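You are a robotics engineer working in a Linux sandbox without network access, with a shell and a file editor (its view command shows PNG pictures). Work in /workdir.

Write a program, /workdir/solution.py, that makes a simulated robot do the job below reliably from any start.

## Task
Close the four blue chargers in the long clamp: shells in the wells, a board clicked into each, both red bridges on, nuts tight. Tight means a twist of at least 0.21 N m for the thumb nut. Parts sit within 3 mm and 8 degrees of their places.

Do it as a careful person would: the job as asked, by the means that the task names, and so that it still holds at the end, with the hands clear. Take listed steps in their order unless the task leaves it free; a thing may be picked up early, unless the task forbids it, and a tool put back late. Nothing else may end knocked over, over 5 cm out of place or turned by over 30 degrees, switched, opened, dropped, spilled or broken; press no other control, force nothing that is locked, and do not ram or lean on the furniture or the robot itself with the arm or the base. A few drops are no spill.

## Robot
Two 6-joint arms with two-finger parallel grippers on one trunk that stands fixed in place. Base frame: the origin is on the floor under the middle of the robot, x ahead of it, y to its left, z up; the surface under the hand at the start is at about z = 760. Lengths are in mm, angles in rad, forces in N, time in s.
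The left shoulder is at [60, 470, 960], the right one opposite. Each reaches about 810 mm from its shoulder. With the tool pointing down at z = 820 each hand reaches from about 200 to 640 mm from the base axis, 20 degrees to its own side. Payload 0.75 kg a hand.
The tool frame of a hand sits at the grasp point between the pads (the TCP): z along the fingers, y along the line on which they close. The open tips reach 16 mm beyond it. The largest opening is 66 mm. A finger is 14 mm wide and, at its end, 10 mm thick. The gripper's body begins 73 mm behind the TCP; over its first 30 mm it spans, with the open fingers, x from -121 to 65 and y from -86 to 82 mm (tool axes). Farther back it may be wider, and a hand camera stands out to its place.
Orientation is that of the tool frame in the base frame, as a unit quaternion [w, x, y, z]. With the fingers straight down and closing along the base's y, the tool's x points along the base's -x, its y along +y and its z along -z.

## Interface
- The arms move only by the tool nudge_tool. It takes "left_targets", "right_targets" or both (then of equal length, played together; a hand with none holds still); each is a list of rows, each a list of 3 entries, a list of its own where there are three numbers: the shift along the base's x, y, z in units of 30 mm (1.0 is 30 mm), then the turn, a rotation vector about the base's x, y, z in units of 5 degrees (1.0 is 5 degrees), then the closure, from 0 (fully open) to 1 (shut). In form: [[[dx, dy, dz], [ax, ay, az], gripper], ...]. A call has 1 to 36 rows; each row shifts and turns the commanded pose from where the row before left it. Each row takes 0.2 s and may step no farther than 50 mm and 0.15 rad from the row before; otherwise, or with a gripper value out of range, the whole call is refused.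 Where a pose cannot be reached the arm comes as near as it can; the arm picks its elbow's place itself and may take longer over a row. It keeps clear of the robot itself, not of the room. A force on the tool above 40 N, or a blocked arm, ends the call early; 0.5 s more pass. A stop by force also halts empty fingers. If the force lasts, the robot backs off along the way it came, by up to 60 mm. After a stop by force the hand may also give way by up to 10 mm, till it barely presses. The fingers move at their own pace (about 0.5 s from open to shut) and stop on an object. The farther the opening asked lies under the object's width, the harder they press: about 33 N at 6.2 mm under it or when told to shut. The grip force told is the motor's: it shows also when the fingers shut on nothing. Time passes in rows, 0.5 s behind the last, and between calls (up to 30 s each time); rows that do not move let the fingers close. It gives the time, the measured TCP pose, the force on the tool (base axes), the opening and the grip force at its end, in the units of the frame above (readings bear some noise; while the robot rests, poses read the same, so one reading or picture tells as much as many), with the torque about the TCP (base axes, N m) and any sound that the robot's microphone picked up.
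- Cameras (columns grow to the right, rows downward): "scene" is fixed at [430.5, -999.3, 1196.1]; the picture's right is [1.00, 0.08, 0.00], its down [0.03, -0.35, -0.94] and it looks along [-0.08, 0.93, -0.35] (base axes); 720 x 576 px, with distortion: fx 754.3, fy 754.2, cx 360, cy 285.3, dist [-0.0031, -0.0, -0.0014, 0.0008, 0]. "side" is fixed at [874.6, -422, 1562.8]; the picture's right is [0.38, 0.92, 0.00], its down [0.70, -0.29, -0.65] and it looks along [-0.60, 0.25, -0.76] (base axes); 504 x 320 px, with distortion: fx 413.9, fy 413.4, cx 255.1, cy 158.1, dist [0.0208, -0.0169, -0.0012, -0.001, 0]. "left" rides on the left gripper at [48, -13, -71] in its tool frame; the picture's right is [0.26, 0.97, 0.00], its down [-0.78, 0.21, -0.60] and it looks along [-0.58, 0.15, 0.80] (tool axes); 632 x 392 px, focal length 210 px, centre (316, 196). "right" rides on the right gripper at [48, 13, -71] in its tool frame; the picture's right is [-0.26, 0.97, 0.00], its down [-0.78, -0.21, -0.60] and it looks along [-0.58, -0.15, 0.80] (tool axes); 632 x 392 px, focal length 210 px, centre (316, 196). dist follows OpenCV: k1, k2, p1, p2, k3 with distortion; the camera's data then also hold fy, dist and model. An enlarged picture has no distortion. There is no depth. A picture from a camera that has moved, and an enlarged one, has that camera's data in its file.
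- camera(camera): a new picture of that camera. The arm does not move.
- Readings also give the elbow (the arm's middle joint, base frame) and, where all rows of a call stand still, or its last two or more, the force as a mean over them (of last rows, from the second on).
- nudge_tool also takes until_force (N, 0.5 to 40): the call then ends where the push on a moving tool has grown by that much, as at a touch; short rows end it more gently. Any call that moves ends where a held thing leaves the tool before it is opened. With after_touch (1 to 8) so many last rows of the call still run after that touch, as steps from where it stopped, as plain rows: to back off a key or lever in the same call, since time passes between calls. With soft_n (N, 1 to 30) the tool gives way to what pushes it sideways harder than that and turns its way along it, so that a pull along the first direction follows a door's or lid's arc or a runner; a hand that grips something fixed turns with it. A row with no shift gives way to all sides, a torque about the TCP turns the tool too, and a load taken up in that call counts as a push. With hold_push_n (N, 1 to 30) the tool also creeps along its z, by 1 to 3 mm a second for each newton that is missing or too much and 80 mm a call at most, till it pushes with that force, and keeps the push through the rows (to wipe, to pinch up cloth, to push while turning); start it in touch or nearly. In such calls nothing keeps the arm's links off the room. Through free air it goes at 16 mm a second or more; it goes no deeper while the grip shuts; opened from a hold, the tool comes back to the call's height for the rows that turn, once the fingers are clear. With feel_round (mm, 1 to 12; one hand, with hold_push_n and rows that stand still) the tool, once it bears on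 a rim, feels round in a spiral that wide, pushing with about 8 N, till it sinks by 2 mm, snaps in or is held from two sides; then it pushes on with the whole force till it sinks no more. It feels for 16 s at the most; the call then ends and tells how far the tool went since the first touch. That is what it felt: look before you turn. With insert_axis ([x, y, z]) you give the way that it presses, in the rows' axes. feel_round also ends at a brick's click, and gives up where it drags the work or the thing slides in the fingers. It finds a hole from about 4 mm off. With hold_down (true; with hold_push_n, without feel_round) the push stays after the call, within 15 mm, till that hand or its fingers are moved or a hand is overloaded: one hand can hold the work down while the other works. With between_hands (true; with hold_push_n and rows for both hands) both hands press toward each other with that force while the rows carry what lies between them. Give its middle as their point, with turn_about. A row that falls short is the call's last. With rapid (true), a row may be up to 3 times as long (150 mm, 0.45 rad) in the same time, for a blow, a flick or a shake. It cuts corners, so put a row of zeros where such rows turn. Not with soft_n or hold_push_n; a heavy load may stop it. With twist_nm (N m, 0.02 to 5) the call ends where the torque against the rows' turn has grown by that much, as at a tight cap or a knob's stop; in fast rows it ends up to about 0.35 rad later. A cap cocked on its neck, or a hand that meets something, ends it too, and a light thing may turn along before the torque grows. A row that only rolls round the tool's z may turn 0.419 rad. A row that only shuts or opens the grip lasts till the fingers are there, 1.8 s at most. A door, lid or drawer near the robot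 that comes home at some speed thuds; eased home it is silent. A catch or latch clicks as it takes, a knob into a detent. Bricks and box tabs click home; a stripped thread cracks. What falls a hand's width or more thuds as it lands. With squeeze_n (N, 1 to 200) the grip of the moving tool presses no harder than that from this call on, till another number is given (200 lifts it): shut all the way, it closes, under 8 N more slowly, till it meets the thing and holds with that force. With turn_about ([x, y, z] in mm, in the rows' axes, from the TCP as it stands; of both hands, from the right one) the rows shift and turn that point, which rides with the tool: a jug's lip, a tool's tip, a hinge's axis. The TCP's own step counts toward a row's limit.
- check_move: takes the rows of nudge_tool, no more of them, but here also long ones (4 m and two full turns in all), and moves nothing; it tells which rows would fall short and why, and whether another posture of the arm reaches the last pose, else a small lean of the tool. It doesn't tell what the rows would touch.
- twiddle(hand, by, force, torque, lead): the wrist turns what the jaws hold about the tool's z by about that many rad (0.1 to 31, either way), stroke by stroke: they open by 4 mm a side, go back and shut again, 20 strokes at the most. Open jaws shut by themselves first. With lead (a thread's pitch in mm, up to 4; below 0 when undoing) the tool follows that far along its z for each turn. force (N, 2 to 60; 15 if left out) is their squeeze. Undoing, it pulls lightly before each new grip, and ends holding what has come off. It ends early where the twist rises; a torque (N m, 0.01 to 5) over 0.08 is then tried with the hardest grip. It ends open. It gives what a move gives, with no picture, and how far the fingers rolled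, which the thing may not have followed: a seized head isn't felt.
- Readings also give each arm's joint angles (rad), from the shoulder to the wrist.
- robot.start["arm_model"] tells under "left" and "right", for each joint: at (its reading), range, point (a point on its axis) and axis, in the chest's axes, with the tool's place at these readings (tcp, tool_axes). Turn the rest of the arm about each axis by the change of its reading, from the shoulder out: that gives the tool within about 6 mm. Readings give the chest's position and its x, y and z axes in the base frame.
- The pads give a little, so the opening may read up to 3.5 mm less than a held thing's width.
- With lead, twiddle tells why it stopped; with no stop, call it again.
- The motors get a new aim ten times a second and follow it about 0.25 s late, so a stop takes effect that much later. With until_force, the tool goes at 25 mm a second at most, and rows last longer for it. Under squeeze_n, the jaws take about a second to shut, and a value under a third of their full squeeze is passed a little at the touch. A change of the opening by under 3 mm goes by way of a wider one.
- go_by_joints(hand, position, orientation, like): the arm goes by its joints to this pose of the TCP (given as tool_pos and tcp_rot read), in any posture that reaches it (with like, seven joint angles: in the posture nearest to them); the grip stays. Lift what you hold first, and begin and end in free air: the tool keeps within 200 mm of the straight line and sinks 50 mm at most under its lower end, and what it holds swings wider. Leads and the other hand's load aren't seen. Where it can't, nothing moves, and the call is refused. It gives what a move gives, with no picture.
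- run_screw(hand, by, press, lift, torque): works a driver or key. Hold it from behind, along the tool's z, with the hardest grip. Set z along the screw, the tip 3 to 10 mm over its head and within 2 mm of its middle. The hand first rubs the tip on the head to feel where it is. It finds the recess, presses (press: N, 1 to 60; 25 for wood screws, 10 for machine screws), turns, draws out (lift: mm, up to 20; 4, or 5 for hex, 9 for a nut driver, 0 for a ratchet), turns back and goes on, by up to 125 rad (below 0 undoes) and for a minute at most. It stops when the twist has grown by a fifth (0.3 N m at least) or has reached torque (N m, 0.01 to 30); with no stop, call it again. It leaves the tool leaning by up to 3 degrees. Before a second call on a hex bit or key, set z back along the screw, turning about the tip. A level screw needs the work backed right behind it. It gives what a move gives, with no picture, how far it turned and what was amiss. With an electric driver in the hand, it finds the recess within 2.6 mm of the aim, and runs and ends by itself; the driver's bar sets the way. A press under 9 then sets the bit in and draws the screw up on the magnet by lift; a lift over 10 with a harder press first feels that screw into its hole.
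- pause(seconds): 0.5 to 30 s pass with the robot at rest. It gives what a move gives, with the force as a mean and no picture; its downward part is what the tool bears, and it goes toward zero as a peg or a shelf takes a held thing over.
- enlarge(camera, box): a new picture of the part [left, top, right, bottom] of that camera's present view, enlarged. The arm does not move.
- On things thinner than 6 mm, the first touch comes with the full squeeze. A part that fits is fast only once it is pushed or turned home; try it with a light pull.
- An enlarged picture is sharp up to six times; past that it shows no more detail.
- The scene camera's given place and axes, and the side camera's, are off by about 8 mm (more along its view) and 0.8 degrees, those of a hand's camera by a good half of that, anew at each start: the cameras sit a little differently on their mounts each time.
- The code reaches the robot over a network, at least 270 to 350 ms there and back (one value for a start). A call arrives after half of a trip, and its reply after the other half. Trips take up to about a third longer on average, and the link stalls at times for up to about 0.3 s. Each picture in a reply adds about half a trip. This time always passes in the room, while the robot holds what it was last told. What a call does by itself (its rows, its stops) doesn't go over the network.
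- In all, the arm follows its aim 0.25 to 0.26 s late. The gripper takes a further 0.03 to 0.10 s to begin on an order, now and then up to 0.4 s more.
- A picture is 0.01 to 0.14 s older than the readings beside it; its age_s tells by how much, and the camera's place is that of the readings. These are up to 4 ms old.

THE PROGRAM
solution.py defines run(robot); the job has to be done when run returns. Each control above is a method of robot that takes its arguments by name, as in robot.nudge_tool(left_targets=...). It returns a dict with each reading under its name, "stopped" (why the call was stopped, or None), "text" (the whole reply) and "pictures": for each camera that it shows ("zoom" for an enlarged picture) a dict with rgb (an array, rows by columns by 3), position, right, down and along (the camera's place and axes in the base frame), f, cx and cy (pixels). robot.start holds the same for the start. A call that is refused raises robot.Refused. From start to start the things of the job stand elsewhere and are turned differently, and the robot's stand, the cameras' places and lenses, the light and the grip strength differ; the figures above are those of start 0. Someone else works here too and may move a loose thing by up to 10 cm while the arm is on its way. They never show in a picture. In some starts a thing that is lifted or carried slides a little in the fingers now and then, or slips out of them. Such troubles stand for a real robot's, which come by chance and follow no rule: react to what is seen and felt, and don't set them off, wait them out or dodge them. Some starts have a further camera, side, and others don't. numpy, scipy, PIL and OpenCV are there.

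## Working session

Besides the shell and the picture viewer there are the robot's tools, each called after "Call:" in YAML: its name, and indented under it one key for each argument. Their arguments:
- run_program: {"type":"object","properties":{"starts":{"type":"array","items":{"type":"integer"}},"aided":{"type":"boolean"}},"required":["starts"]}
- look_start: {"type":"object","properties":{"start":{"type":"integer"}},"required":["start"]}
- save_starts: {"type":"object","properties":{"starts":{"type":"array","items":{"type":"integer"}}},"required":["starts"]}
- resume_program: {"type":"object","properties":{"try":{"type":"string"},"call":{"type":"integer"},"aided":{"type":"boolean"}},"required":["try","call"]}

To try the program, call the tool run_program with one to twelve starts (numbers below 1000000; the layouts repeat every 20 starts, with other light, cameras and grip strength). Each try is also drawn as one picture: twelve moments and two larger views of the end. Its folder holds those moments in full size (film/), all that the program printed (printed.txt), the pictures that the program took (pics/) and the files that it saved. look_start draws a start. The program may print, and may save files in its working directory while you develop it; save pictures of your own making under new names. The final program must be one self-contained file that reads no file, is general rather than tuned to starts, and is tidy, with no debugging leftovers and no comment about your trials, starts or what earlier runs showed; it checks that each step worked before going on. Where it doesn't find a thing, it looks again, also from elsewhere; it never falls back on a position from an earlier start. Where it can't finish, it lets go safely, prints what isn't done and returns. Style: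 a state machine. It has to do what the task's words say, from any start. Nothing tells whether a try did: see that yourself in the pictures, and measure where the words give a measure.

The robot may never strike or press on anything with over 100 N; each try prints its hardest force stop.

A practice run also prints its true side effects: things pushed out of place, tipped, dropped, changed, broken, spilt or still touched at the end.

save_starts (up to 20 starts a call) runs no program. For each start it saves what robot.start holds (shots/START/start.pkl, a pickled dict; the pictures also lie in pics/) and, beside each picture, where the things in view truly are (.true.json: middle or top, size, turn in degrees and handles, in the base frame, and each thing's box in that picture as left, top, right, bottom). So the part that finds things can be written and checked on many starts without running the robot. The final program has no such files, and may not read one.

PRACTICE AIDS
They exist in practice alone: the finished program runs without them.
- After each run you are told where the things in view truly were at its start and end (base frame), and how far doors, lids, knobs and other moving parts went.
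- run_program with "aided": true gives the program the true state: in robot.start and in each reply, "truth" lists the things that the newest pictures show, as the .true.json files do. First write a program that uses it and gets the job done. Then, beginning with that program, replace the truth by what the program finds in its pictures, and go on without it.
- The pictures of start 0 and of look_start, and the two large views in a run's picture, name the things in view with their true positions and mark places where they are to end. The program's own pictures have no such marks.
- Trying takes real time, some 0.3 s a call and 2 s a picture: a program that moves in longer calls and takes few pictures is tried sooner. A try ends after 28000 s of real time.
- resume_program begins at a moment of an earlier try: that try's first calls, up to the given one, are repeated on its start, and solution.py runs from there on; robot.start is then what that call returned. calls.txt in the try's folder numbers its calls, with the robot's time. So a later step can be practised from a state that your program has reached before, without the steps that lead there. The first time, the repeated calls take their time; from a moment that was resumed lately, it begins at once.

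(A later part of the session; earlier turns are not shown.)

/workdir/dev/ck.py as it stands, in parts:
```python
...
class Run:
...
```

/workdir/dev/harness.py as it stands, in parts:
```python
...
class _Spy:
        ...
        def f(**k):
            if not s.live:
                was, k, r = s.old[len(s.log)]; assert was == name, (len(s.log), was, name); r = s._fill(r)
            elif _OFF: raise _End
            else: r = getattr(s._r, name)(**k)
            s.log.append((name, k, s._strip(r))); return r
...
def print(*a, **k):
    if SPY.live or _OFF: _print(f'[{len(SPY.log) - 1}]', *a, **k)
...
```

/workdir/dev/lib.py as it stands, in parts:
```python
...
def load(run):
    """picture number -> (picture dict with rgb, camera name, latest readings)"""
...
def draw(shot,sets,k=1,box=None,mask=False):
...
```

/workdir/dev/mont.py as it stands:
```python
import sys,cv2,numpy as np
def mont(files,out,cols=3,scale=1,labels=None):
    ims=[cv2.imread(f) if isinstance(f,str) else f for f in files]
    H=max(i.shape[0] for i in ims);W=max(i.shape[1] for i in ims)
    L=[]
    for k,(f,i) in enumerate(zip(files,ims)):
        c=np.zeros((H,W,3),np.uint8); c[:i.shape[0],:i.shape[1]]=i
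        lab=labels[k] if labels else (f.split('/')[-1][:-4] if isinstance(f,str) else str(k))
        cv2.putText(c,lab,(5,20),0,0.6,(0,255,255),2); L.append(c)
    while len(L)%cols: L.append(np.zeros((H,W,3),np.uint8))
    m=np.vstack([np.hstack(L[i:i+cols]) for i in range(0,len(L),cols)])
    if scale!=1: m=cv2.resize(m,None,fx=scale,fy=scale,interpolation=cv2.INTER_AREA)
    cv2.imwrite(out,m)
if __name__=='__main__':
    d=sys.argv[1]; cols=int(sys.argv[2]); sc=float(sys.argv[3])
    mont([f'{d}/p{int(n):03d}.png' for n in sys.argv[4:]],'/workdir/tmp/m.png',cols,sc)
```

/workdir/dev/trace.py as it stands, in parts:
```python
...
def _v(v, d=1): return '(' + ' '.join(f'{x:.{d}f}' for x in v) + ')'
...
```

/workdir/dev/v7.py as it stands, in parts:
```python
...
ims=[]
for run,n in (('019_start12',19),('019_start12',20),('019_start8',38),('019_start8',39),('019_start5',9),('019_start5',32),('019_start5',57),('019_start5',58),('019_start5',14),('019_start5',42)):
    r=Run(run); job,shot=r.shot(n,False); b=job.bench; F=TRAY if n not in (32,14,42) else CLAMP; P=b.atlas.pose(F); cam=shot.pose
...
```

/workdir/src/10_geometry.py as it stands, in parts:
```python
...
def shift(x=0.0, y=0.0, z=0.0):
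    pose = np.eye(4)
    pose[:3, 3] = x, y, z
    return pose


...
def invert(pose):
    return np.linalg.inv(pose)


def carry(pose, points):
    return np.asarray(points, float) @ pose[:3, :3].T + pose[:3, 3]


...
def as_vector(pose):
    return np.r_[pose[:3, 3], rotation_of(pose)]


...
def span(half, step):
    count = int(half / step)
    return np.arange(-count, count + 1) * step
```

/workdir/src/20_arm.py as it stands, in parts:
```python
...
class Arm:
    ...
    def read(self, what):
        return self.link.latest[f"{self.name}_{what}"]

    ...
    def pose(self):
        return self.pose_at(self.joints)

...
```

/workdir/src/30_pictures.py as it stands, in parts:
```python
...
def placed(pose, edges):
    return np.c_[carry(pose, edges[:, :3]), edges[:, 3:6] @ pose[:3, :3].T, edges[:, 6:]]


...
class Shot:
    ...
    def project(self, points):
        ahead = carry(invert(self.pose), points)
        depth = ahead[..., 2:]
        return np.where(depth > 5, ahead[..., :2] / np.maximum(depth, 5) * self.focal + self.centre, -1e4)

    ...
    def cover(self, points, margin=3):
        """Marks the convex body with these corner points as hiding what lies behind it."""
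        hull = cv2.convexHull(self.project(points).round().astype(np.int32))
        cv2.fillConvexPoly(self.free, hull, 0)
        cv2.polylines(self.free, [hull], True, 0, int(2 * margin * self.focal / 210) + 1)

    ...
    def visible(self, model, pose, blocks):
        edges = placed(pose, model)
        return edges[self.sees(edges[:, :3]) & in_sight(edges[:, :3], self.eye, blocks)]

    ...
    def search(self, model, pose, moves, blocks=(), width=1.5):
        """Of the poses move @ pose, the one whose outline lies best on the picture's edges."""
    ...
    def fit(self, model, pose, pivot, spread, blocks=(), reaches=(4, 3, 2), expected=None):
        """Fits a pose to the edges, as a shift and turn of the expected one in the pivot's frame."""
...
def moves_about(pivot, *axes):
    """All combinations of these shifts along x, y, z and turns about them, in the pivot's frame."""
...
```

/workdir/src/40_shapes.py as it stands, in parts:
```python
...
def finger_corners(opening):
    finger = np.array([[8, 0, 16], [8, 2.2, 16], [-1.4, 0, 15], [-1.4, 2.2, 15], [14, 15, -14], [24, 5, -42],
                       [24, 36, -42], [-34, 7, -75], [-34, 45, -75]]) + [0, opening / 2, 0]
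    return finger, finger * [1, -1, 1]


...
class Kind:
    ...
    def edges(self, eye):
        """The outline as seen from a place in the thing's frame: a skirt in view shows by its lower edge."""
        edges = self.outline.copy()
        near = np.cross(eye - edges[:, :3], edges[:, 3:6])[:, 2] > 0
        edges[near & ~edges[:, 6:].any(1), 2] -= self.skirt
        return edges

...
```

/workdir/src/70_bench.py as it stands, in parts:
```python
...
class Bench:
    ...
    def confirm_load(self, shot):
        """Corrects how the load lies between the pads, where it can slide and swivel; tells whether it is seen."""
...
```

View /workdir/tmp/m.png

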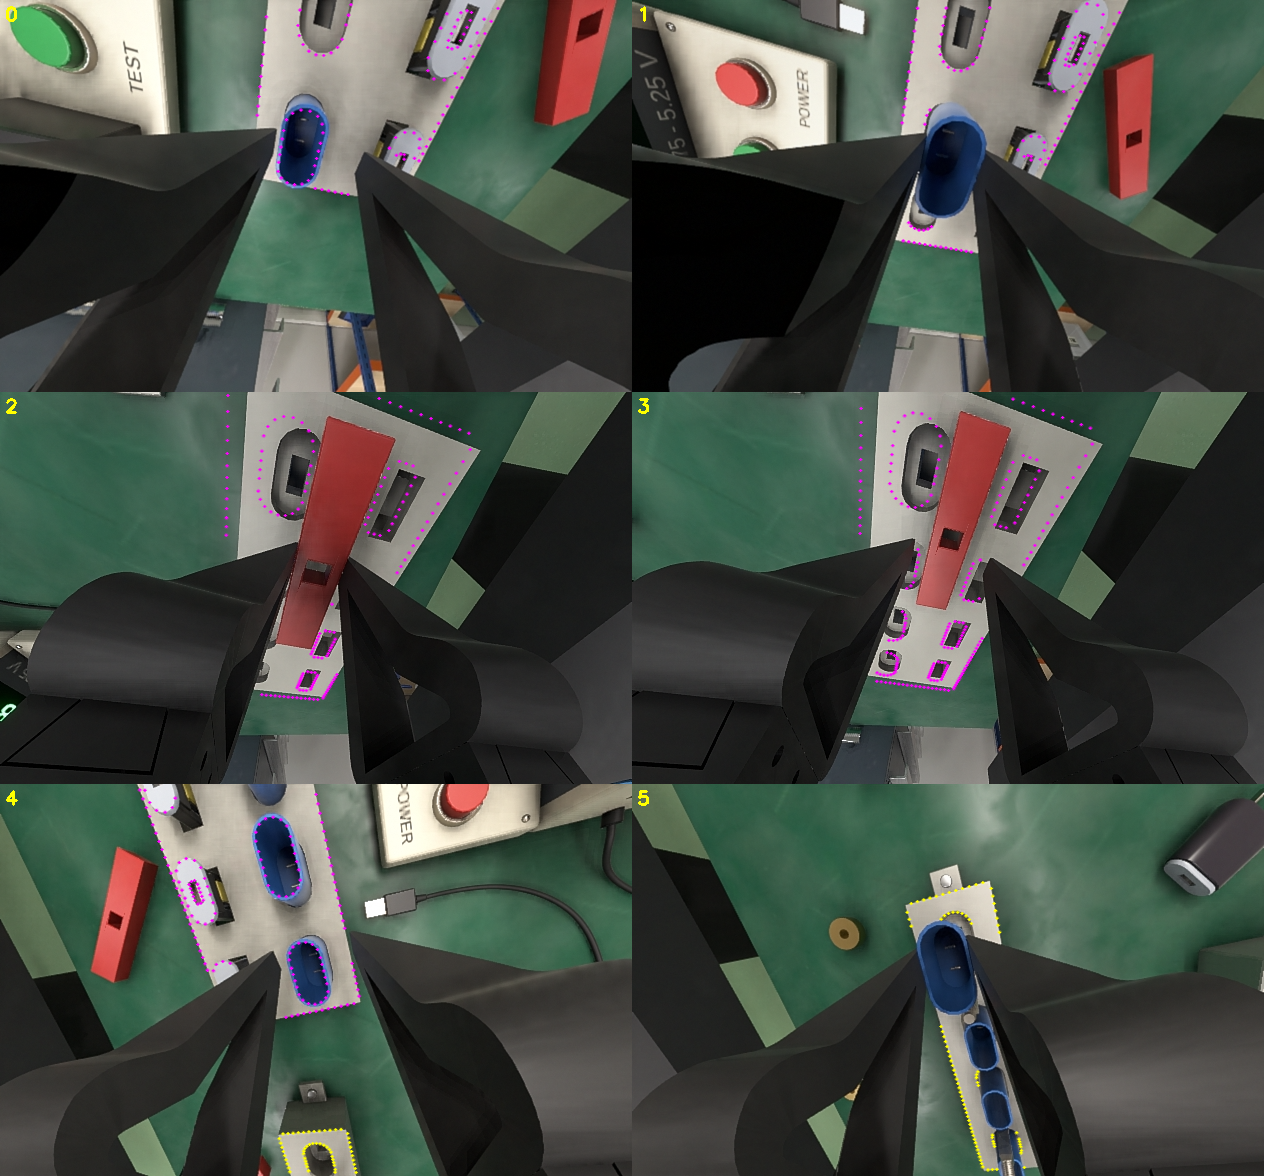

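```bash
cd /workdir && grep -A1 'load p' runs/019_start5/printed.txt | grep -v '^--' | awk '/load p/{a=$0} /lower/{n=split($0,x,"["); print substr(a,1,75), "->", x[n]}' | head -24;  grep -A1 'load p' runs/019_start8/printed.txt | grep -v '^--' | awk '/load p/{a=$0} /lower/{n=split($0,x,"["); print substr(a,1,75), "->", x[n]}'; cat > dev/v10.py <<'E'
exec(open('/workdir/dev/ck.py').read())
ims=[]
r=Run('019_start5')
for n in (14,20,26,32):
    job,shot=r.shot(n); b=job.bench; load=shot.hand.load; e0=placed(b.pose(load),load.kind.outline); b.confirm_load(shot)
    ims.append(draw(shot,[e0,placed(b.pose(load),load.kind.outline)],4,(270,110,370,250)))
mont(ims,'/workdir/tmp/m.png',4)
E
python3 dev/v10.py
```

```text
[28]    load p14 True s0.74/44 slid (0.2 -1.4 -1.7 -0.1 0.1 0.3) w19.3  -> 1.2 0.6 z7.7 F11]
[67]    load p17 True s0.86/42 slid (-0.0 -0.2 -1.0 -0.1 -0.1 0.1) w19.4  -> 0.7 -0.8 z4.5 F8]
[100]    load p20 True s0.84/44 slid (0.1 0.4 1.2 -1.7 0.1 -0.0) w19.6  -> 1.5 0.1 z5.0 F10]
[138]    load p23 True s0.80/42 slid (0.0 0.8 2.1 -0.8 -0.1 0.2) w19.1  -> 0.4 -2.0 z7.3 F12]
[174]    load p26 True s0.93/41 slid (0.1 -0.4 0.4 0.8 -0.0 0.0) w19.4  -> 0.5 -0.1 z5.4 F10]
[210]    load p29 True s0.82/43 slid (-0.2 0.8 -2.0 -0.4 -0.1 0.2) w19.4  -> 1.0 -0.7 z7.7 F10]
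[262]    load p39 True s0.70/39 slid (0.0 0.0 -5.7 -1.4 0.0 -0.1) w19.4  -> 0.9 1.5 z6.0 F13]
[296]    load p42 True s0.99/51 slid (0.3 0.2 1.0 0.4 0.0 0.2) w15.9  -> 1.1 0.3 z19.9 F13]
[348]    load p45 True s0.94/52 slid (0.5 0.5 0.6 -0.3 0.0 -0.1) w15.6  -> 0.5 -0.5 z5.7 F10]
[384]    load p48 True s0.98/54 slid (0.3 0.4 1.7 0.3 0.0 0.1) w15.8  -> -0.5 -0.3 z12.2 F10]
[436]    load p51 True s0.94/52 slid (0.1 0.5 0.3 0.5 -0.0 -0.1) w15.9  -> 0.4 -1.3 z5.4 F8]
[473]    load p54 True s0.99/54 slid (0.3 0.9 2.4 0.3 0.0 0.1) w15.5  -> 0.2 -0.4 z15.4 F14]
[527]    load p57 True s0.98/53 slid (-0.2 0.1 0.3 0.3 -0.0 -0.1) w16.0  -> 0.6 0.1 z20.5 F11]
[540]    load p58 True s0.98/53 slid (0.1 0.3 0.4 0.0 0.0 -0.1) w16.0  -> 0.4 -0.7 z19.9 F9]
[551]    load p59 True s0.96/53 slid (-0.2 0.2 0.5 -2.6 -0.0 -0.0) w16.0  -> 1.4 0.4 z20.4 F11]
[563]    load p60 True s0.93/53 slid (0.2 -0.1 0.3 -0.0 0.0 -0.1) w16.0  -> 0.6 -0.4 z24.0 F9]
[573]    load p61 True s0.94/53 slid (-0.1 0.2 -0.1 -0.6 -0.0 0.0) w16.0  -> 0.9 -0.0 z20.6 F10]
[586]    load p62 True s0.93/53 slid (-0.3 -0.1 0.2 -0.1 -0.0 0.0) w16.0  -> 0.6 -1.1 z6.2 F9]
[621]    load p65 True s0.96/54 slid (0.3 1.0 1.6 0.7 0.0 0.2) w15.6  -> -0.1 0.5 z17.5 F9]
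[674]    load p68 True s0.95/78 slid (0.2 -0.4 -1.1 -0.1 -0.0 -0.0) w21.0  -> 0.5 0.6 z4.0 F11]
[711]    load p71 True s0.90/68 slid (-0.2 0.1 -1.2 -0.4 -0.0 -0.1) w21.6  -> 0.4 -0.1 z4.5 F13]
[760]    load p75 True s0.91/40 slid (0.1 -0.2 -0.5 0.1 -0.0 0.0) w26.7  -> -0.1 -0.3 z12.2 F9]
[24]    load p10 True s0.92/38 slid (0.2 0.2 0.0 -0.1 0.0 0.0) w19.3  -> -0.2 -0.5 z4.6 F10]
[63]    load p13 True s0.97/36 slid (0.1 0.4 -0.2 -0.2 -0.1 0.0) w19.1  -> 0.4 -0.1 z4.4 F14]
[102]    load p16 True s0.96/35 slid (0.4 -0.1 -0.2 -0.1 -0.0 0.1) w19.3  -> 0.4 -0.5 z4.5 F11]
[136]    load p19 True s0.94/38 slid (0.6 0.0 -0.2 0.1 0.1 0.0) w19.3  -> 0.8 0.4 z19.2 F10]
[156]    load p20 True s1.00/36 slid (-0.1 0.3 0.4 -0.1 -0.0 -0.0) w19.3  -> -0.5 0.3 z4.1 F12]
[194]    load p23 True s0.98/53 slid (0.3 0.3 0.9 0.3 0.0 0.0) w15.6  -> 0.1 -0.7 z11.5 F10]
[249]    load p26 True s0.96/53 slid (0.5 0.8 1.0 0.5 0.1 0.1) w15.8  -> 0.4 0.8 z11.3 F11]
[301]    load p29 True s1.00/53 slid (0.3 0.1 1.2 0.1 0.0 0.2) w15.7  -> 1.7 0.3 z13.4 F22]
[351]    load p32 True s1.00/54 slid (0.7 0.3 1.2 0.7 0.1 -0.1) w15.6  -> 0.7 0.3 z12.9 F12]
[412]    load p35 True s0.92/77 slid (0.4 -0.9 -1.1 -0.2 -0.0 -0.1) w21.0  -> -0.2 -0.7 z3.9 F9]
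[450]    load p38 True s0.94/72 slid (0.1 -1.1 -2.8 -0.1 0.0 -0.3) w21.0 mi -> 0.4 -0.2 z0.5 F4]
[490]    load p41 True s0.92/78 slid (0.3 -0.0 1.0 0.7 -0.0 0.1) w21.4  -> 0.0 0.4 z3.8 F13]
[527]    load p44 True s0.96/41 slid (0.2 -0.6 -0.4 0.2 0.0 0.0) w26.3  -> -0.2 -0.6 z11.5 F12]
[0]    load p0 True s0.92/35 slid (-0.2 -3.7 -6.0 -3.2 -0.0 0.1) w19.3 
[0]    load p0 True s0.92/35 slid (0.2 0.4 1.5 -0.4 0.0 -0.1) w19.6 
[0]    load p0 True s0.99/32 slid (0.1 -0.4 0.2 0.1 0.0 0.1) w19.4 
[0]    load p0 True s0.86/29 slid (0.4 0.1 -5.3 -0.3 0.0 -0.2) w19.4 
```

View /workdir/tmp/m.png

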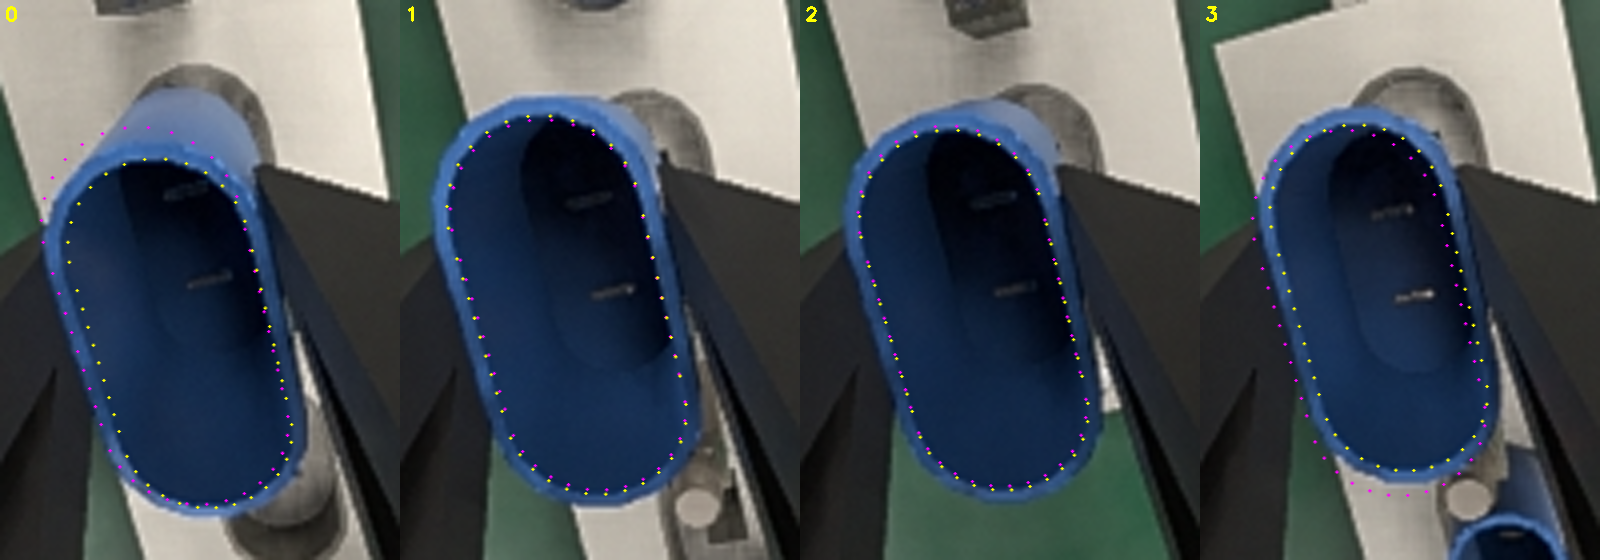

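```bash
cd /workdir && cat > dev/v11.py <<'E'
exec(open('/workdir/dev/ck.py').read())
import re
ims=[]
for run in sys.argv[1:]:
  r=Run(run)
  for n in [int(x) for x in re.findall(r'load p(\d+)',open(r.dir+'/printed.txt').read())]:
    if run=='019_start12' and n>21 or run=='019_start5' and (33<=n<=39 or n in(60,61)): continue
    job,shot=r.shot(n,False); b=job.bench; hand=shot.hand; load=hand.load; kind=load.kind; expected=b.pose(load)
    shot.free[3:-3,3:-3]=1; shot.cover(carry(shot.tool,finger_corners(hand.opening)[hand.side<0]),0.5)
    pivot=expected@shift(z=-6); out=[]
    moves=moves_about(pivot,[0],span(8,1),span(16,1),span(20,4),[0],[0]); e=kind.edges(carry(invert(expected),shot.eye))
    p0=shot.search(e,expected,moves); f=shot.fit(e,p0,pivot,[.4,5,5,8,.4,.6],expected=expected)
    eye=carry(invert(f.pose),shot.eye); s=f'{run[4:]} {n} {kind.name[:3]} {hand.name[0]} eye {eye[1]:.0f} s{f.support:.2f}/{f.count} {_v(as_vector(invert(expected)@f.pose))}'
    g=f
    if eye[1]>28 and len(kind.foot):
        g=shot.fit(np.vstack([e,kind.foot]),f.pose,pivot,[.4,5,5,8,.4,.6],expected=expected,reaches=(7,4,3,2)); s+=f' foot s{g.support:.2f}/{g.count} {_v(as_vector(invert(expected)@g.pose))}'
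    print(s)
    if (run[9:],n) in (('5',14),('5',32),('5',42),('5',17),('8',35),('8',44),('5',45),('8',10)):
        c=shot.project(g.pose[:3,3]); ims.append(draw(shot,[shot.visible(np.vstack([e,*kind.foot]),g.pose,[])],3.5,(c[0]-55,c[1]-75,c[0]+55,c[1]+55)))
mont(ims,'/workdir/tmp/m.png',4)
E
python3 dev/v11.py 019_start5 019_start8 019_start12
```

```text
[0] start5 14 she r eye 31 s1.00/46 (0.0 -3.1 -3.4 3.1 0.0 -0.0) foot s0.98/55 (-0.0 -3.2 -3.6 2.4 0.1 0.1)
[0] start5 17 she l eye 54 s0.90/46 (-0.1 0.1 -0.6 0.6 -0.0 0.2) foot s0.84/55 (-0.0 -0.2 -1.0 -0.1 -0.1 0.1)
[0] start5 20 she r eye 18 s0.94/46 (0.1 0.4 1.5 -0.8 0.0 -0.1)
[0] start5 23 she l eye 50 s0.89/46 (0.1 0.2 1.3 -2.2 0.0 0.1) foot s0.82/55 (-0.0 0.5 1.7 -0.7 -0.1 0.2)
[0] start5 26 she r eye 21 s0.99/46 (0.1 -0.4 0.5 0.9 0.0 -0.0)
[0] start5 29 she l eye 54 s0.87/46 (-0.1 0.1 -3.9 0.6 -0.0 0.1) foot s0.80/55 (-0.1 0.2 -3.4 -0.1 -0.1 0.1)
[0] start5 32 she r eye 16 s0.92/46 (0.4 0.1 -5.9 -2.3 0.0 -0.2)
[0] start5 42 boa r eye 34 s0.72/64 (0.2 -0.0 0.6 0.2 0.0 0.0) foot s0.76/79 (0.3 0.0 0.7 0.6 -0.1 0.0)
[0] start5 45 boa l eye 55 s0.97/54 (0.4 1.0 1.3 1.4 0.0 0.0) foot s0.88/71 (0.5 0.5 0.5 -0.3 -0.1 -0.2)
[0] start5 48 boa r eye 35 s0.94/56 (0.3 0.3 1.3 -0.5 0.0 0.0) foot s0.97/71 (0.4 0.4 1.6 0.4 0.0 0.0)
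[0] start5 51 boa l eye 54 s0.96/55 (-0.0 0.6 0.5 1.1 0.0 -0.0) foot s0.92/70 (0.1 0.4 0.2 0.5 -0.2 -0.2)
[0] start5 54 boa r eye 34 s0.82/63 (0.2 0.6 1.6 -0.8 0.0 -0.0) foot s0.80/77 (0.3 0.9 2.2 0.4 0.0 -0.0)
[0] start5 57 boa l eye 54 s0.96/55 (-0.2 0.1 0.4 0.4 -0.0 -0.1) foot s0.95/70 (-0.2 0.1 0.3 0.3 -0.1 -0.2)
[0] start5 58 boa l eye 54 s0.96/55 (0.0 0.5 0.9 0.6 0.0 -0.1) foot s0.93/70 (0.1 0.3 0.5 -0.0 -0.1 -0.2)
[0] start5 59 boa l eye 50 s0.96/55 (-0.2 0.4 0.8 -2.4 -0.0 -0.1) foot s0.94/70 (-0.2 0.3 0.6 -2.7 -0.2 -0.2)
[0] start5 62 boa l eye 48 s0.91/56 (-0.2 -0.1 0.2 -0.4 -0.0 0.0) foot s0.85/71 (-0.3 -0.0 0.3 -0.1 -0.1 -0.0)
[0] start5 65 boa r eye 35 s0.77/63 (0.2 0.7 1.0 0.2 0.0 0.0) foot s0.84/77 (0.3 0.9 1.4 0.8 -0.1 -0.0)
[0] start5 68 bri r eye 46 s0.96/92 (0.2 -0.4 -1.1 -0.1 0.0 -0.0)
[0] start5 71 bri r eye 20 s0.92/82 (-0.2 -0.2 -1.3 -0.2 -0.0 -0.2)
[0] start5 75 nut r eye 48 s0.92/51 (0.1 -0.3 -0.8 -0.3 -0.0 0.0)
[0] start8 10 she r eye 53 s0.98/46 (0.3 0.3 0.3 0.3 0.0 -0.0) foot s0.94/55 (0.2 0.2 0.1 -0.1 0.0 -0.0)
[0] start8 13 she r eye 53 s0.98/46 (0.1 0.7 0.2 0.4 0.0 0.1) foot s0.96/55 (0.1 0.5 -0.1 -0.2 -0.1 0.1)
[0] start8 16 she r eye 53 s1.00/46 (0.5 0.1 0.1 0.2 0.0 0.0) foot s0.98/55 (0.4 -0.0 -0.1 -0.1 -0.0 0.0)
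[0] start8 19 she r eye 40 s0.96/46 (0.7 0.0 -0.4 -0.2 0.1 -0.1) foot s0.95/55 (0.7 0.0 -0.2 0.1 0.1 -0.1)
[0] start8 20 she r eye 41 s0.98/46 (-0.1 0.4 0.7 0.3 -0.0 -0.1) foot s0.98/55 (-0.1 0.4 0.5 -0.1 0.0 -0.0)
[0] start8 23 boa r eye 52 s0.98/56 (0.3 0.1 0.6 -0.3 0.0 0.0) foot s0.93/72 (0.3 0.3 0.9 0.3 0.3 0.1)
[0] start8 26 boa r eye 51 s0.96/57 (0.5 0.4 0.4 -0.8 0.1 0.1) foot s0.96/71 (0.6 0.8 1.1 0.5 -0.1 -0.0)
[0] start8 29 boa r eye 51 s1.00/57 (0.3 0.0 1.1 -0.2 0.0 0.1) foot s0.95/73 (0.3 0.1 1.2 0.1 0.3 0.2)
[0] start8 32 boa r eye 36 s0.98/57 (0.6 0.0 0.4 -1.5 0.1 -0.1) foot s0.87/72 (0.7 0.3 1.2 0.6 -0.1 -0.2)
[0] start8 35 bri r eye 53 s0.95/94 (0.4 -0.9 -1.2 -0.3 0.0 -0.1)
[0] start8 38 bri l eye 50 s0.93/92 (0.1 -1.1 -2.9 -0.2 0.0 -0.3)
[0] start8 41 bri r eye 52 s0.95/93 (0.3 -0.0 1.0 0.7 -0.0 0.1)
[0] start8 44 nut r eye 55 s0.94/49 (0.2 -0.7 -0.6 0.0 0.0 0.0)
[0] start12 10 she r eye 49 s0.99/46 (-0.2 -0.2 -5.1 -0.6 -0.0 -0.1) foot s0.98/55 (-0.2 -0.2 -5.1 -0.6 -0.1 -0.1)
[0] start12 13 she r eye 49 s0.97/46 (-0.3 -1.2 -0.2 -0.5 -0.0 -0.1) foot s0.97/55 (-0.3 -1.1 -0.1 -0.3 0.0 -0.1)
[0] start12 16 she r eye 27 s0.98/46 (-0.3 0.2 0.6 1.1 -0.1 0.1)
[0] start12 17 she r eye 26 s0.98/46 (0.2 -0.3 -0.4 -0.3 0.0 0.1)
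[0] start12 20 she l eye 29 s0.88/46 (-0.1 -0.4 -6.8 1.1 0.0 -0.0) foot s0.86/55 (-0.1 -0.4 -7.0 0.6 -0.0 -0.1)
[0] start12 21 she l eye 29 s0.92/46 (-0.1 -0.2 0.2 0.5 -0.0 0.0) foot s0.89/55 (-0.1 -0.2 0.1 0.2 -0.0 -0.0)
```

View /workdir/tmp/m.png

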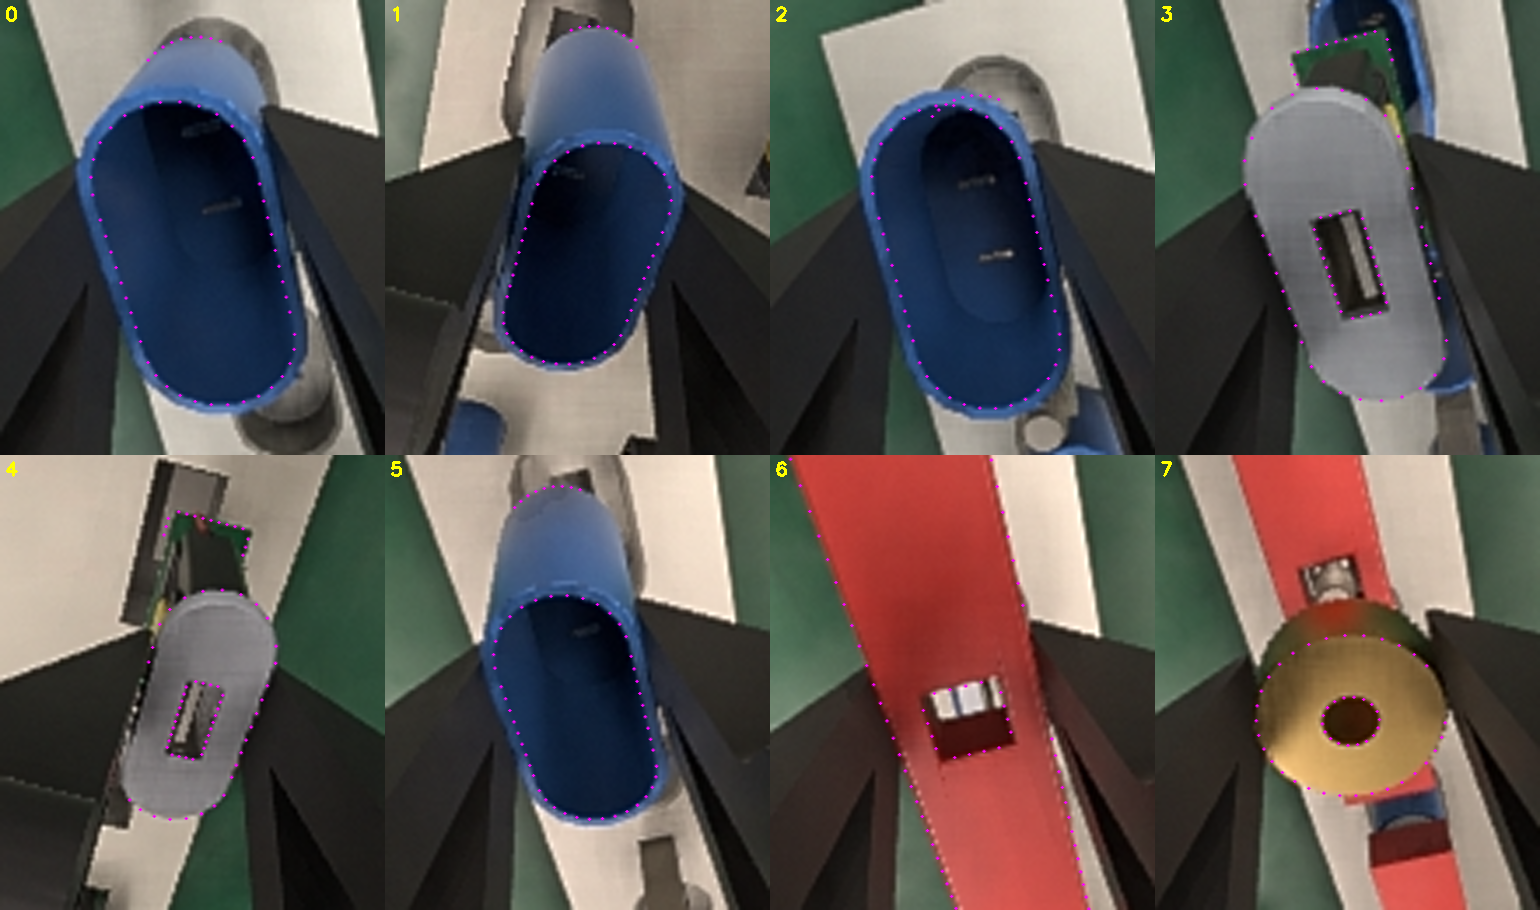

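```bash
cd /workdir; ls; ls src dev; wc -l src/*.py; cat src/10_geometry.py src/20_arm.py
```

```text
__pycache__
dev
old
pics
runs
shots
solution.py
src
start0
tmp
dev:
b1.py
b2.py
b3.py
b4.py
ba.py
build.sh
ck.py
common.py
e1.py
e10.py
e10b.py
e11.py
e12.py
e13.py
e2.py
e3.py
e4.py
e5.py
e6.py
e7.py
e7b.py
e8.py
e9.py
fine.py
harness.py
kin.py
lib.py
map.py
mont.py
opt.py
replay.py
t1.py
t10.py
t11.py
t2.py
t3.py
t4.py
t5.py
t6.py
t7.py
t8.py
t9.py
tools.py
trace.py
v1.py
v10.py
v11.py
v2.py
v3.py
v4.py
v5.py
v6.py
v7.py
v8.py
v9.py
x1.py
xlib.py

src:
10_geometry.py
20_arm.py
30_pictures.py
40_shapes.py
50_hand.py
60_survey.py
70_bench.py
80_plans.py
90_job.py
   84 src/10_geometry.py
  202 src/20_arm.py
  196 src/30_pictures.py
  123 src/40_shapes.py
  120 src/50_hand.py
   40 src/60_survey.py
  148 src/70_bench.py
   83 src/80_plans.py
  243 src/90_job.py
 1239 total
from collections import namedtuple
from dataclasses import dataclass
from itertools import combinations, product

import cv2
import numpy as np
from scipy.spatial.transform import Rotation

# ------------------------------------------------------------------ geometry
# Lengths are in mm and turns in degrees; a pose is a 4 x 4 matrix.

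norm = np.linalg.norm


def turn(x=0.0, y=0.0, z=0.0):
    """The pose that turns by a rotation vector."""
    pose = np.eye(4)
    pose[:3, :3] = cv2.Rodrigues(np.radians([x, y, z]))[0]
    return pose


def shift(x=0.0, y=0.0, z=0.0):
    pose = np.eye(4)
    pose[:3, 3] = x, y, z
    return pose


def frame(place, axes):
    pose = shift(*place)
    left, _, right = np.linalg.svd(axes)
    pose[:3, :3] = left @ right
    return pose


def invert(pose):
    return np.linalg.inv(pose)


def carry(pose, points):
    return np.asarray(points, float) @ pose[:3, :3].T + pose[:3, 3]


def rotation_of(pose):
    return Rotation.from_matrix(pose[:3, :3]).as_rotvec(degrees=True)


def as_vector(pose):
    return np.r_[pose[:3, 3], rotation_of(pose)]


def as_pose(vector):
    return shift(*vector[:3]) @ turn(*vector[3:])


def gap(start, goal):
    """Shift and turn, in base axes, that lead from one pose to another."""
    return np.r_[goal[:3, 3] - start[:3, 3], rotation_of(goal @ invert(start))]


def advance(pose, step):
    return frame(pose[:3, 3] + step[:3], (turn(*step[3:]) @ pose)[:3, :3])


def heading(pose):
    return np.degrees(np.arctan2(pose[1, 0] - pose[0, 1], pose[0, 0] + pose[1, 1]))


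def lean_of(pose):
    return np.degrees(np.arccos(np.clip(pose[2, 2], -1, 1)))


def wrap(angle, period=360.0):
    return (angle + period / 2) % period - period / 2


def lattice(*axes):
    return np.stack(np.meshgrid(*axes, indexing="ij"), -1).reshape(-1, len(axes))


def span(half, step):
    count = int(half / step)
    return np.arange(-count, count + 1) * step


# ------------------------------------------------------------------ the arms

DOWN = turn(y=180)          # fingers down, closing along y
FULL_OPENING = 66.0
TIP_X, TIP_Z = 3.3, 16.0    # middle of the fingertips in the tool frame
FREE_FORCE = 2.0            # the upward force that friction feigns in a free descent
STILL = [0.0, 0.0, 0.0]


class Trouble(Exception):
    """A step did not work; the message says what was seen or felt."""


class Arm:
    """Kinematics of one arm, and moves that close the loop on its readings."""

    def __init__(self, link, name):
        self.link, self.name = link, name
        self.side = 1 if name == "right" else -1
        model = link.robot.start["arm_model"][name]
        shoulder, elbow, wrist = (np.array(model["point"][i]) for i in (1, 3, 5))
        self.shoulder = shoulder + link.robot.start["chest position"]
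        self.upper, self.fore = norm(elbow - shoulder), norm(wrist - elbow)
        self.hand = norm(model["tcp"] - wrist)
        self.crook = np.arctan2(60, 300)
        self.limits = np.delete(model["range"], 2, axis=0)
        self.offsets = np.zeros(6)      # true joint angles less their readings
        self.closure = 0.0
        self.lead = np.zeros(6)         # how far each joint's command is ahead of the joint

    def read(self, what):
        return self.link.latest[f"{self.name}_{what}"]

    @property
    def told(self):
        w, x, y, z = self.read("tcp_rot")
        return frame(self.read("tool_pos"), Rotation.from_quat([x, y, z, w]).as_matrix())

    @property
    def joints(self):
        return self.joints_at(self.told) + self.offsets

    @property
    def pose(self):
        return self.pose_at(self.joints)

    @property
    def opening(self):
        return self.read("width")

    @property
    def force(self):
        return np.array(self.link.latest.get(f"{self.name}_mean force", self.read("contact_force")))

    def wrist(self, pose):
        return pose[:3, 3] - pose[:3, 2] * self.hand

    def stretch(self, pose):
        """What is left of the arm's length at this pose."""
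        return self.upper + self.fore - norm(self.wrist(pose) - self.shoulder)

    def pose_at(self, joints):
        q = np.degrees(joints * [self.side, 1, 1, self.side, 1, self.side])
        crook = np.degrees(self.crook)
        return (shift(*self.shoulder) @ turn(z=q[0]) @ turn(y=q[1] + crook) @ shift(z=self.upper)
                @ turn(y=q[2] - crook) @ shift(z=self.fore) @ turn(z=q[3]) @ turn(y=q[4])
                @ turn(z=q[5]) @ shift(z=self.hand))

    def joints_at(self, pose):
        out = self.wrist(pose) - self.shoulder
        cosine = (out @ out - self.upper ** 2 - self.fore ** 2) / (2 * self.upper * self.fore)
        bend = np.arccos(np.clip(cosine, -1, 1))
        rise = (np.arctan2(norm(out[:2]), out[2])
                - np.arctan2(self.fore * np.sin(bend), self.upper + self.fore * np.cos(bend)))
        yaw = np.arctan2(out[1], out[0])
        hand = (turn(z=np.degrees(yaw)) @ turn(y=np.degrees(rise + bend))).T @ pose
        return np.array([self.side * yaw, rise - self.crook, bend + self.crook,
                         self.side * np.arctan2(hand[1, 2], hand[0, 2]), np.arccos(hand[2, 2]),
                         self.side * np.arctan2(hand[2, 1], -hand[2, 0])])

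    def reaches(self, pose, spare=8.0):
        if self.stretch(pose) < spare:
            return False
        joints = self.joints_at(pose)
        return bool(np.all(joints > self.limits[:, 0] + 0.1) and np.all(joints < self.limits[:, 1] - 0.1))

    def dead_band(self, pose):
        """How far, in rad, each joint's command must lead before the joint moves; the shoulder's grows with its load."""
        out = norm((self.wrist(pose) - self.shoulder)[:2])
        return np.array([3.0, 3 + 0.026 * out, 7.0, 2.5, 3.0, 3.5]) / 1000

    def play(self, path, rest=0, **options):
        """Runs through a path of joint angles; the command of a joint that turns back first crosses its dead band."""
        last, rows = self.joints, []
        commanded = self.pose_at(last - self.offsets + self.lead)
        for joints in path:
            way = np.clip((joints - last) / 0.002, -1, 1)
            self.lead = self.lead + abs(way) * (np.sign(way) * self.dead_band(self.pose_at(joints)) - self.lead)
            aim = self.pose_at(joints - self.offsets + self.lead)
            step, commanded, last = gap(commanded, aim), aim, joints
            parts = int(max(norm(step[:3]) / 48, norm(step[3:]) / 8.2)) + 1
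            rows += [[(step[:3] / parts / 30).tolist(), (step[3:] / parts / 5).tolist(), self.closure]] * parts
        rows += [[STILL, STILL, self.closure]] * rest
        for first in range(0, len(rows), 36):
            reply = self.link.call("nudge_tool", **{f"{self.name}_targets": rows[first:first + 36]}, **options)
            if reply["stopped"]:
                self.lead = np.zeros(6)
                raise Trouble(f"the {self.name} arm was stopped: {reply['stopped']}")

    def steer(self, miss, point):
        """One small step of a point that rides with the tool. The stiff elbow is never turned back for a correction."""
        joints, here = self.joints, self.pose @ point
        slopes = np.transpose([gap(here, self.pose_at(joints + 0.001 * unit) @ point) for unit in np.eye(6)])
        upright = np.linalg.solve(slopes, [0, 0, miss[2], 0, 0, 0])
        change = np.zeros(6)
        change[2] = np.clip(np.linalg.solve(slopes, miss)[2], *sorted([0, 1.6 * upright[2]]))
        rising = miss[2] != 0
        weights = np.array([3, 3, 2 * rising, 0.5, 0.5, 1.5])
        free = np.array([True, rising, False, True, True, True])
        change[free] = np.linalg.lstsq(slopes[:, free] * weights[:, None], (miss - slopes @ change) * weights)[0]
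        self.play([joints + change / 1000 * part for part in (1 / 3, 2 / 3, 1)])

    def lower(self, goal, point, mouth, aim=0.8, push=6.0, until=lambda: False):
        """Lets a point down to the goal, lined up to within aim at the height of the mouth. Tells whether it met something."""
        free_forces, pauses = [FREE_FORCE], 0
        for _ in range(70):
            miss = gap(self.pose @ point, goal)
            height, aside = -miss[2], norm(miss[:2])
            if height < 0.8:
                return False
            step, gain = min(height, max(3.0, (height - mouth) / 3)), 0.45
            if height < mouth - 3:
                gain *= max(0.0, 1 - 1 / max(aside, 1))
            elif aside > aim + 0.3 * max(height - step - mouth, 0) and pauses < 8:
                step, gain, pauses = 0.0, 0.7, pauses + 1
            self.steer(np.r_[miss[:2] * gain, -step, miss[3:] * 0.45], point)
            if until() or self.force[2] > np.median(free_forces) + push:
                return True
            if step and height + gap(self.pose @ point, goal)[2] > step / 2:
                free_forces.append(self.force[2])
        raise Trouble(f"the {self.name} hand did not get down")

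    def rise(self, height, step=8.0):
        """Goes straight up in corrected steps."""
        goal = shift(z=height) @ self.pose
        for _ in range(20):
            miss = gap(self.pose, goal)
            if miss[2] < 3:
                return
            self.steer(np.r_[miss[:2] * 0.6, min(miss[2], step), miss[3:] * 0.45], np.eye(4))
        raise Trouble(f"the {self.name} hand did not get up")

    def drawn_in(self, pose):
        """The pose, moved level toward the shoulder if it is out of reach."""
        out = self.wrist(pose) - self.shoulder
        level = np.sqrt((self.upper + self.fore - 10) ** 2 - out[2] ** 2)
        return shift(*out[:2] * min(level / norm(out[:2]) - 1, 0)) @ pose

    def attitude(self, pose):
        """Wrist place, lean and spin of a pose, with the spin counted as the last joint can follow."""
        upright = pose @ DOWN
        axis = np.cross([0, 0, 1], upright[:3, 2])
        lean = axis / max(norm(axis), 1e-9) * lean_of(upright)
        out = self.wrist(pose) - self.shoulder
        bearing = np.degrees(np.arctan2(out[1], out[0]))
        return np.r_[self.wrist(pose), lean, bearing + wrap(heading(turn(*-lean) @ upright) - bearing)]

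    def sweep(self, *goals, pace=35.0):
        """A long move through free air, by way of the given poses."""
        path, last = [], self.attitude(self.pose)
        for goal in goals:
            change = self.attitude(goal) - last
            count = int(1.3 * max(norm(change[:3]) / pace, norm(change[3:]) / 7.5)) + 1
            for t in np.arange(1, count + 1) / count:
                at = last + change * (t + t * t * (3 - 2 * t)) / 2
                pose = shift(*at[:3]) @ turn(*at[3:6]) @ turn(z=at[6]) @ DOWN @ shift(z=self.hand)
                path.append(self.joints_at(pose))
            last = last + change
        self.play(path, rest=1)

    def set_opening(self, opening, **options):
        self.closure = float(np.clip(1 - opening / FULL_OPENING, 0, 1))
        self.play([], rest=3, **options)


class Link:
    """The robot's calls, its newest readings and what it has heard."""

    def __init__(self, robot):
        self.robot, self.latest, self.heard = robot, robot.start, ""

    def call(self, control, **arguments):
        try:
            reply = getattr(self.robot, control)(**arguments)
        except self.robot.Refused as refusal:
            raise Trouble(f"{control} was refused: {refusal}") from refusal
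        if "right_tool_pos" in reply:
            self.latest = reply
        self.heard += str(reply.get("heard", ""))
        return reply
```

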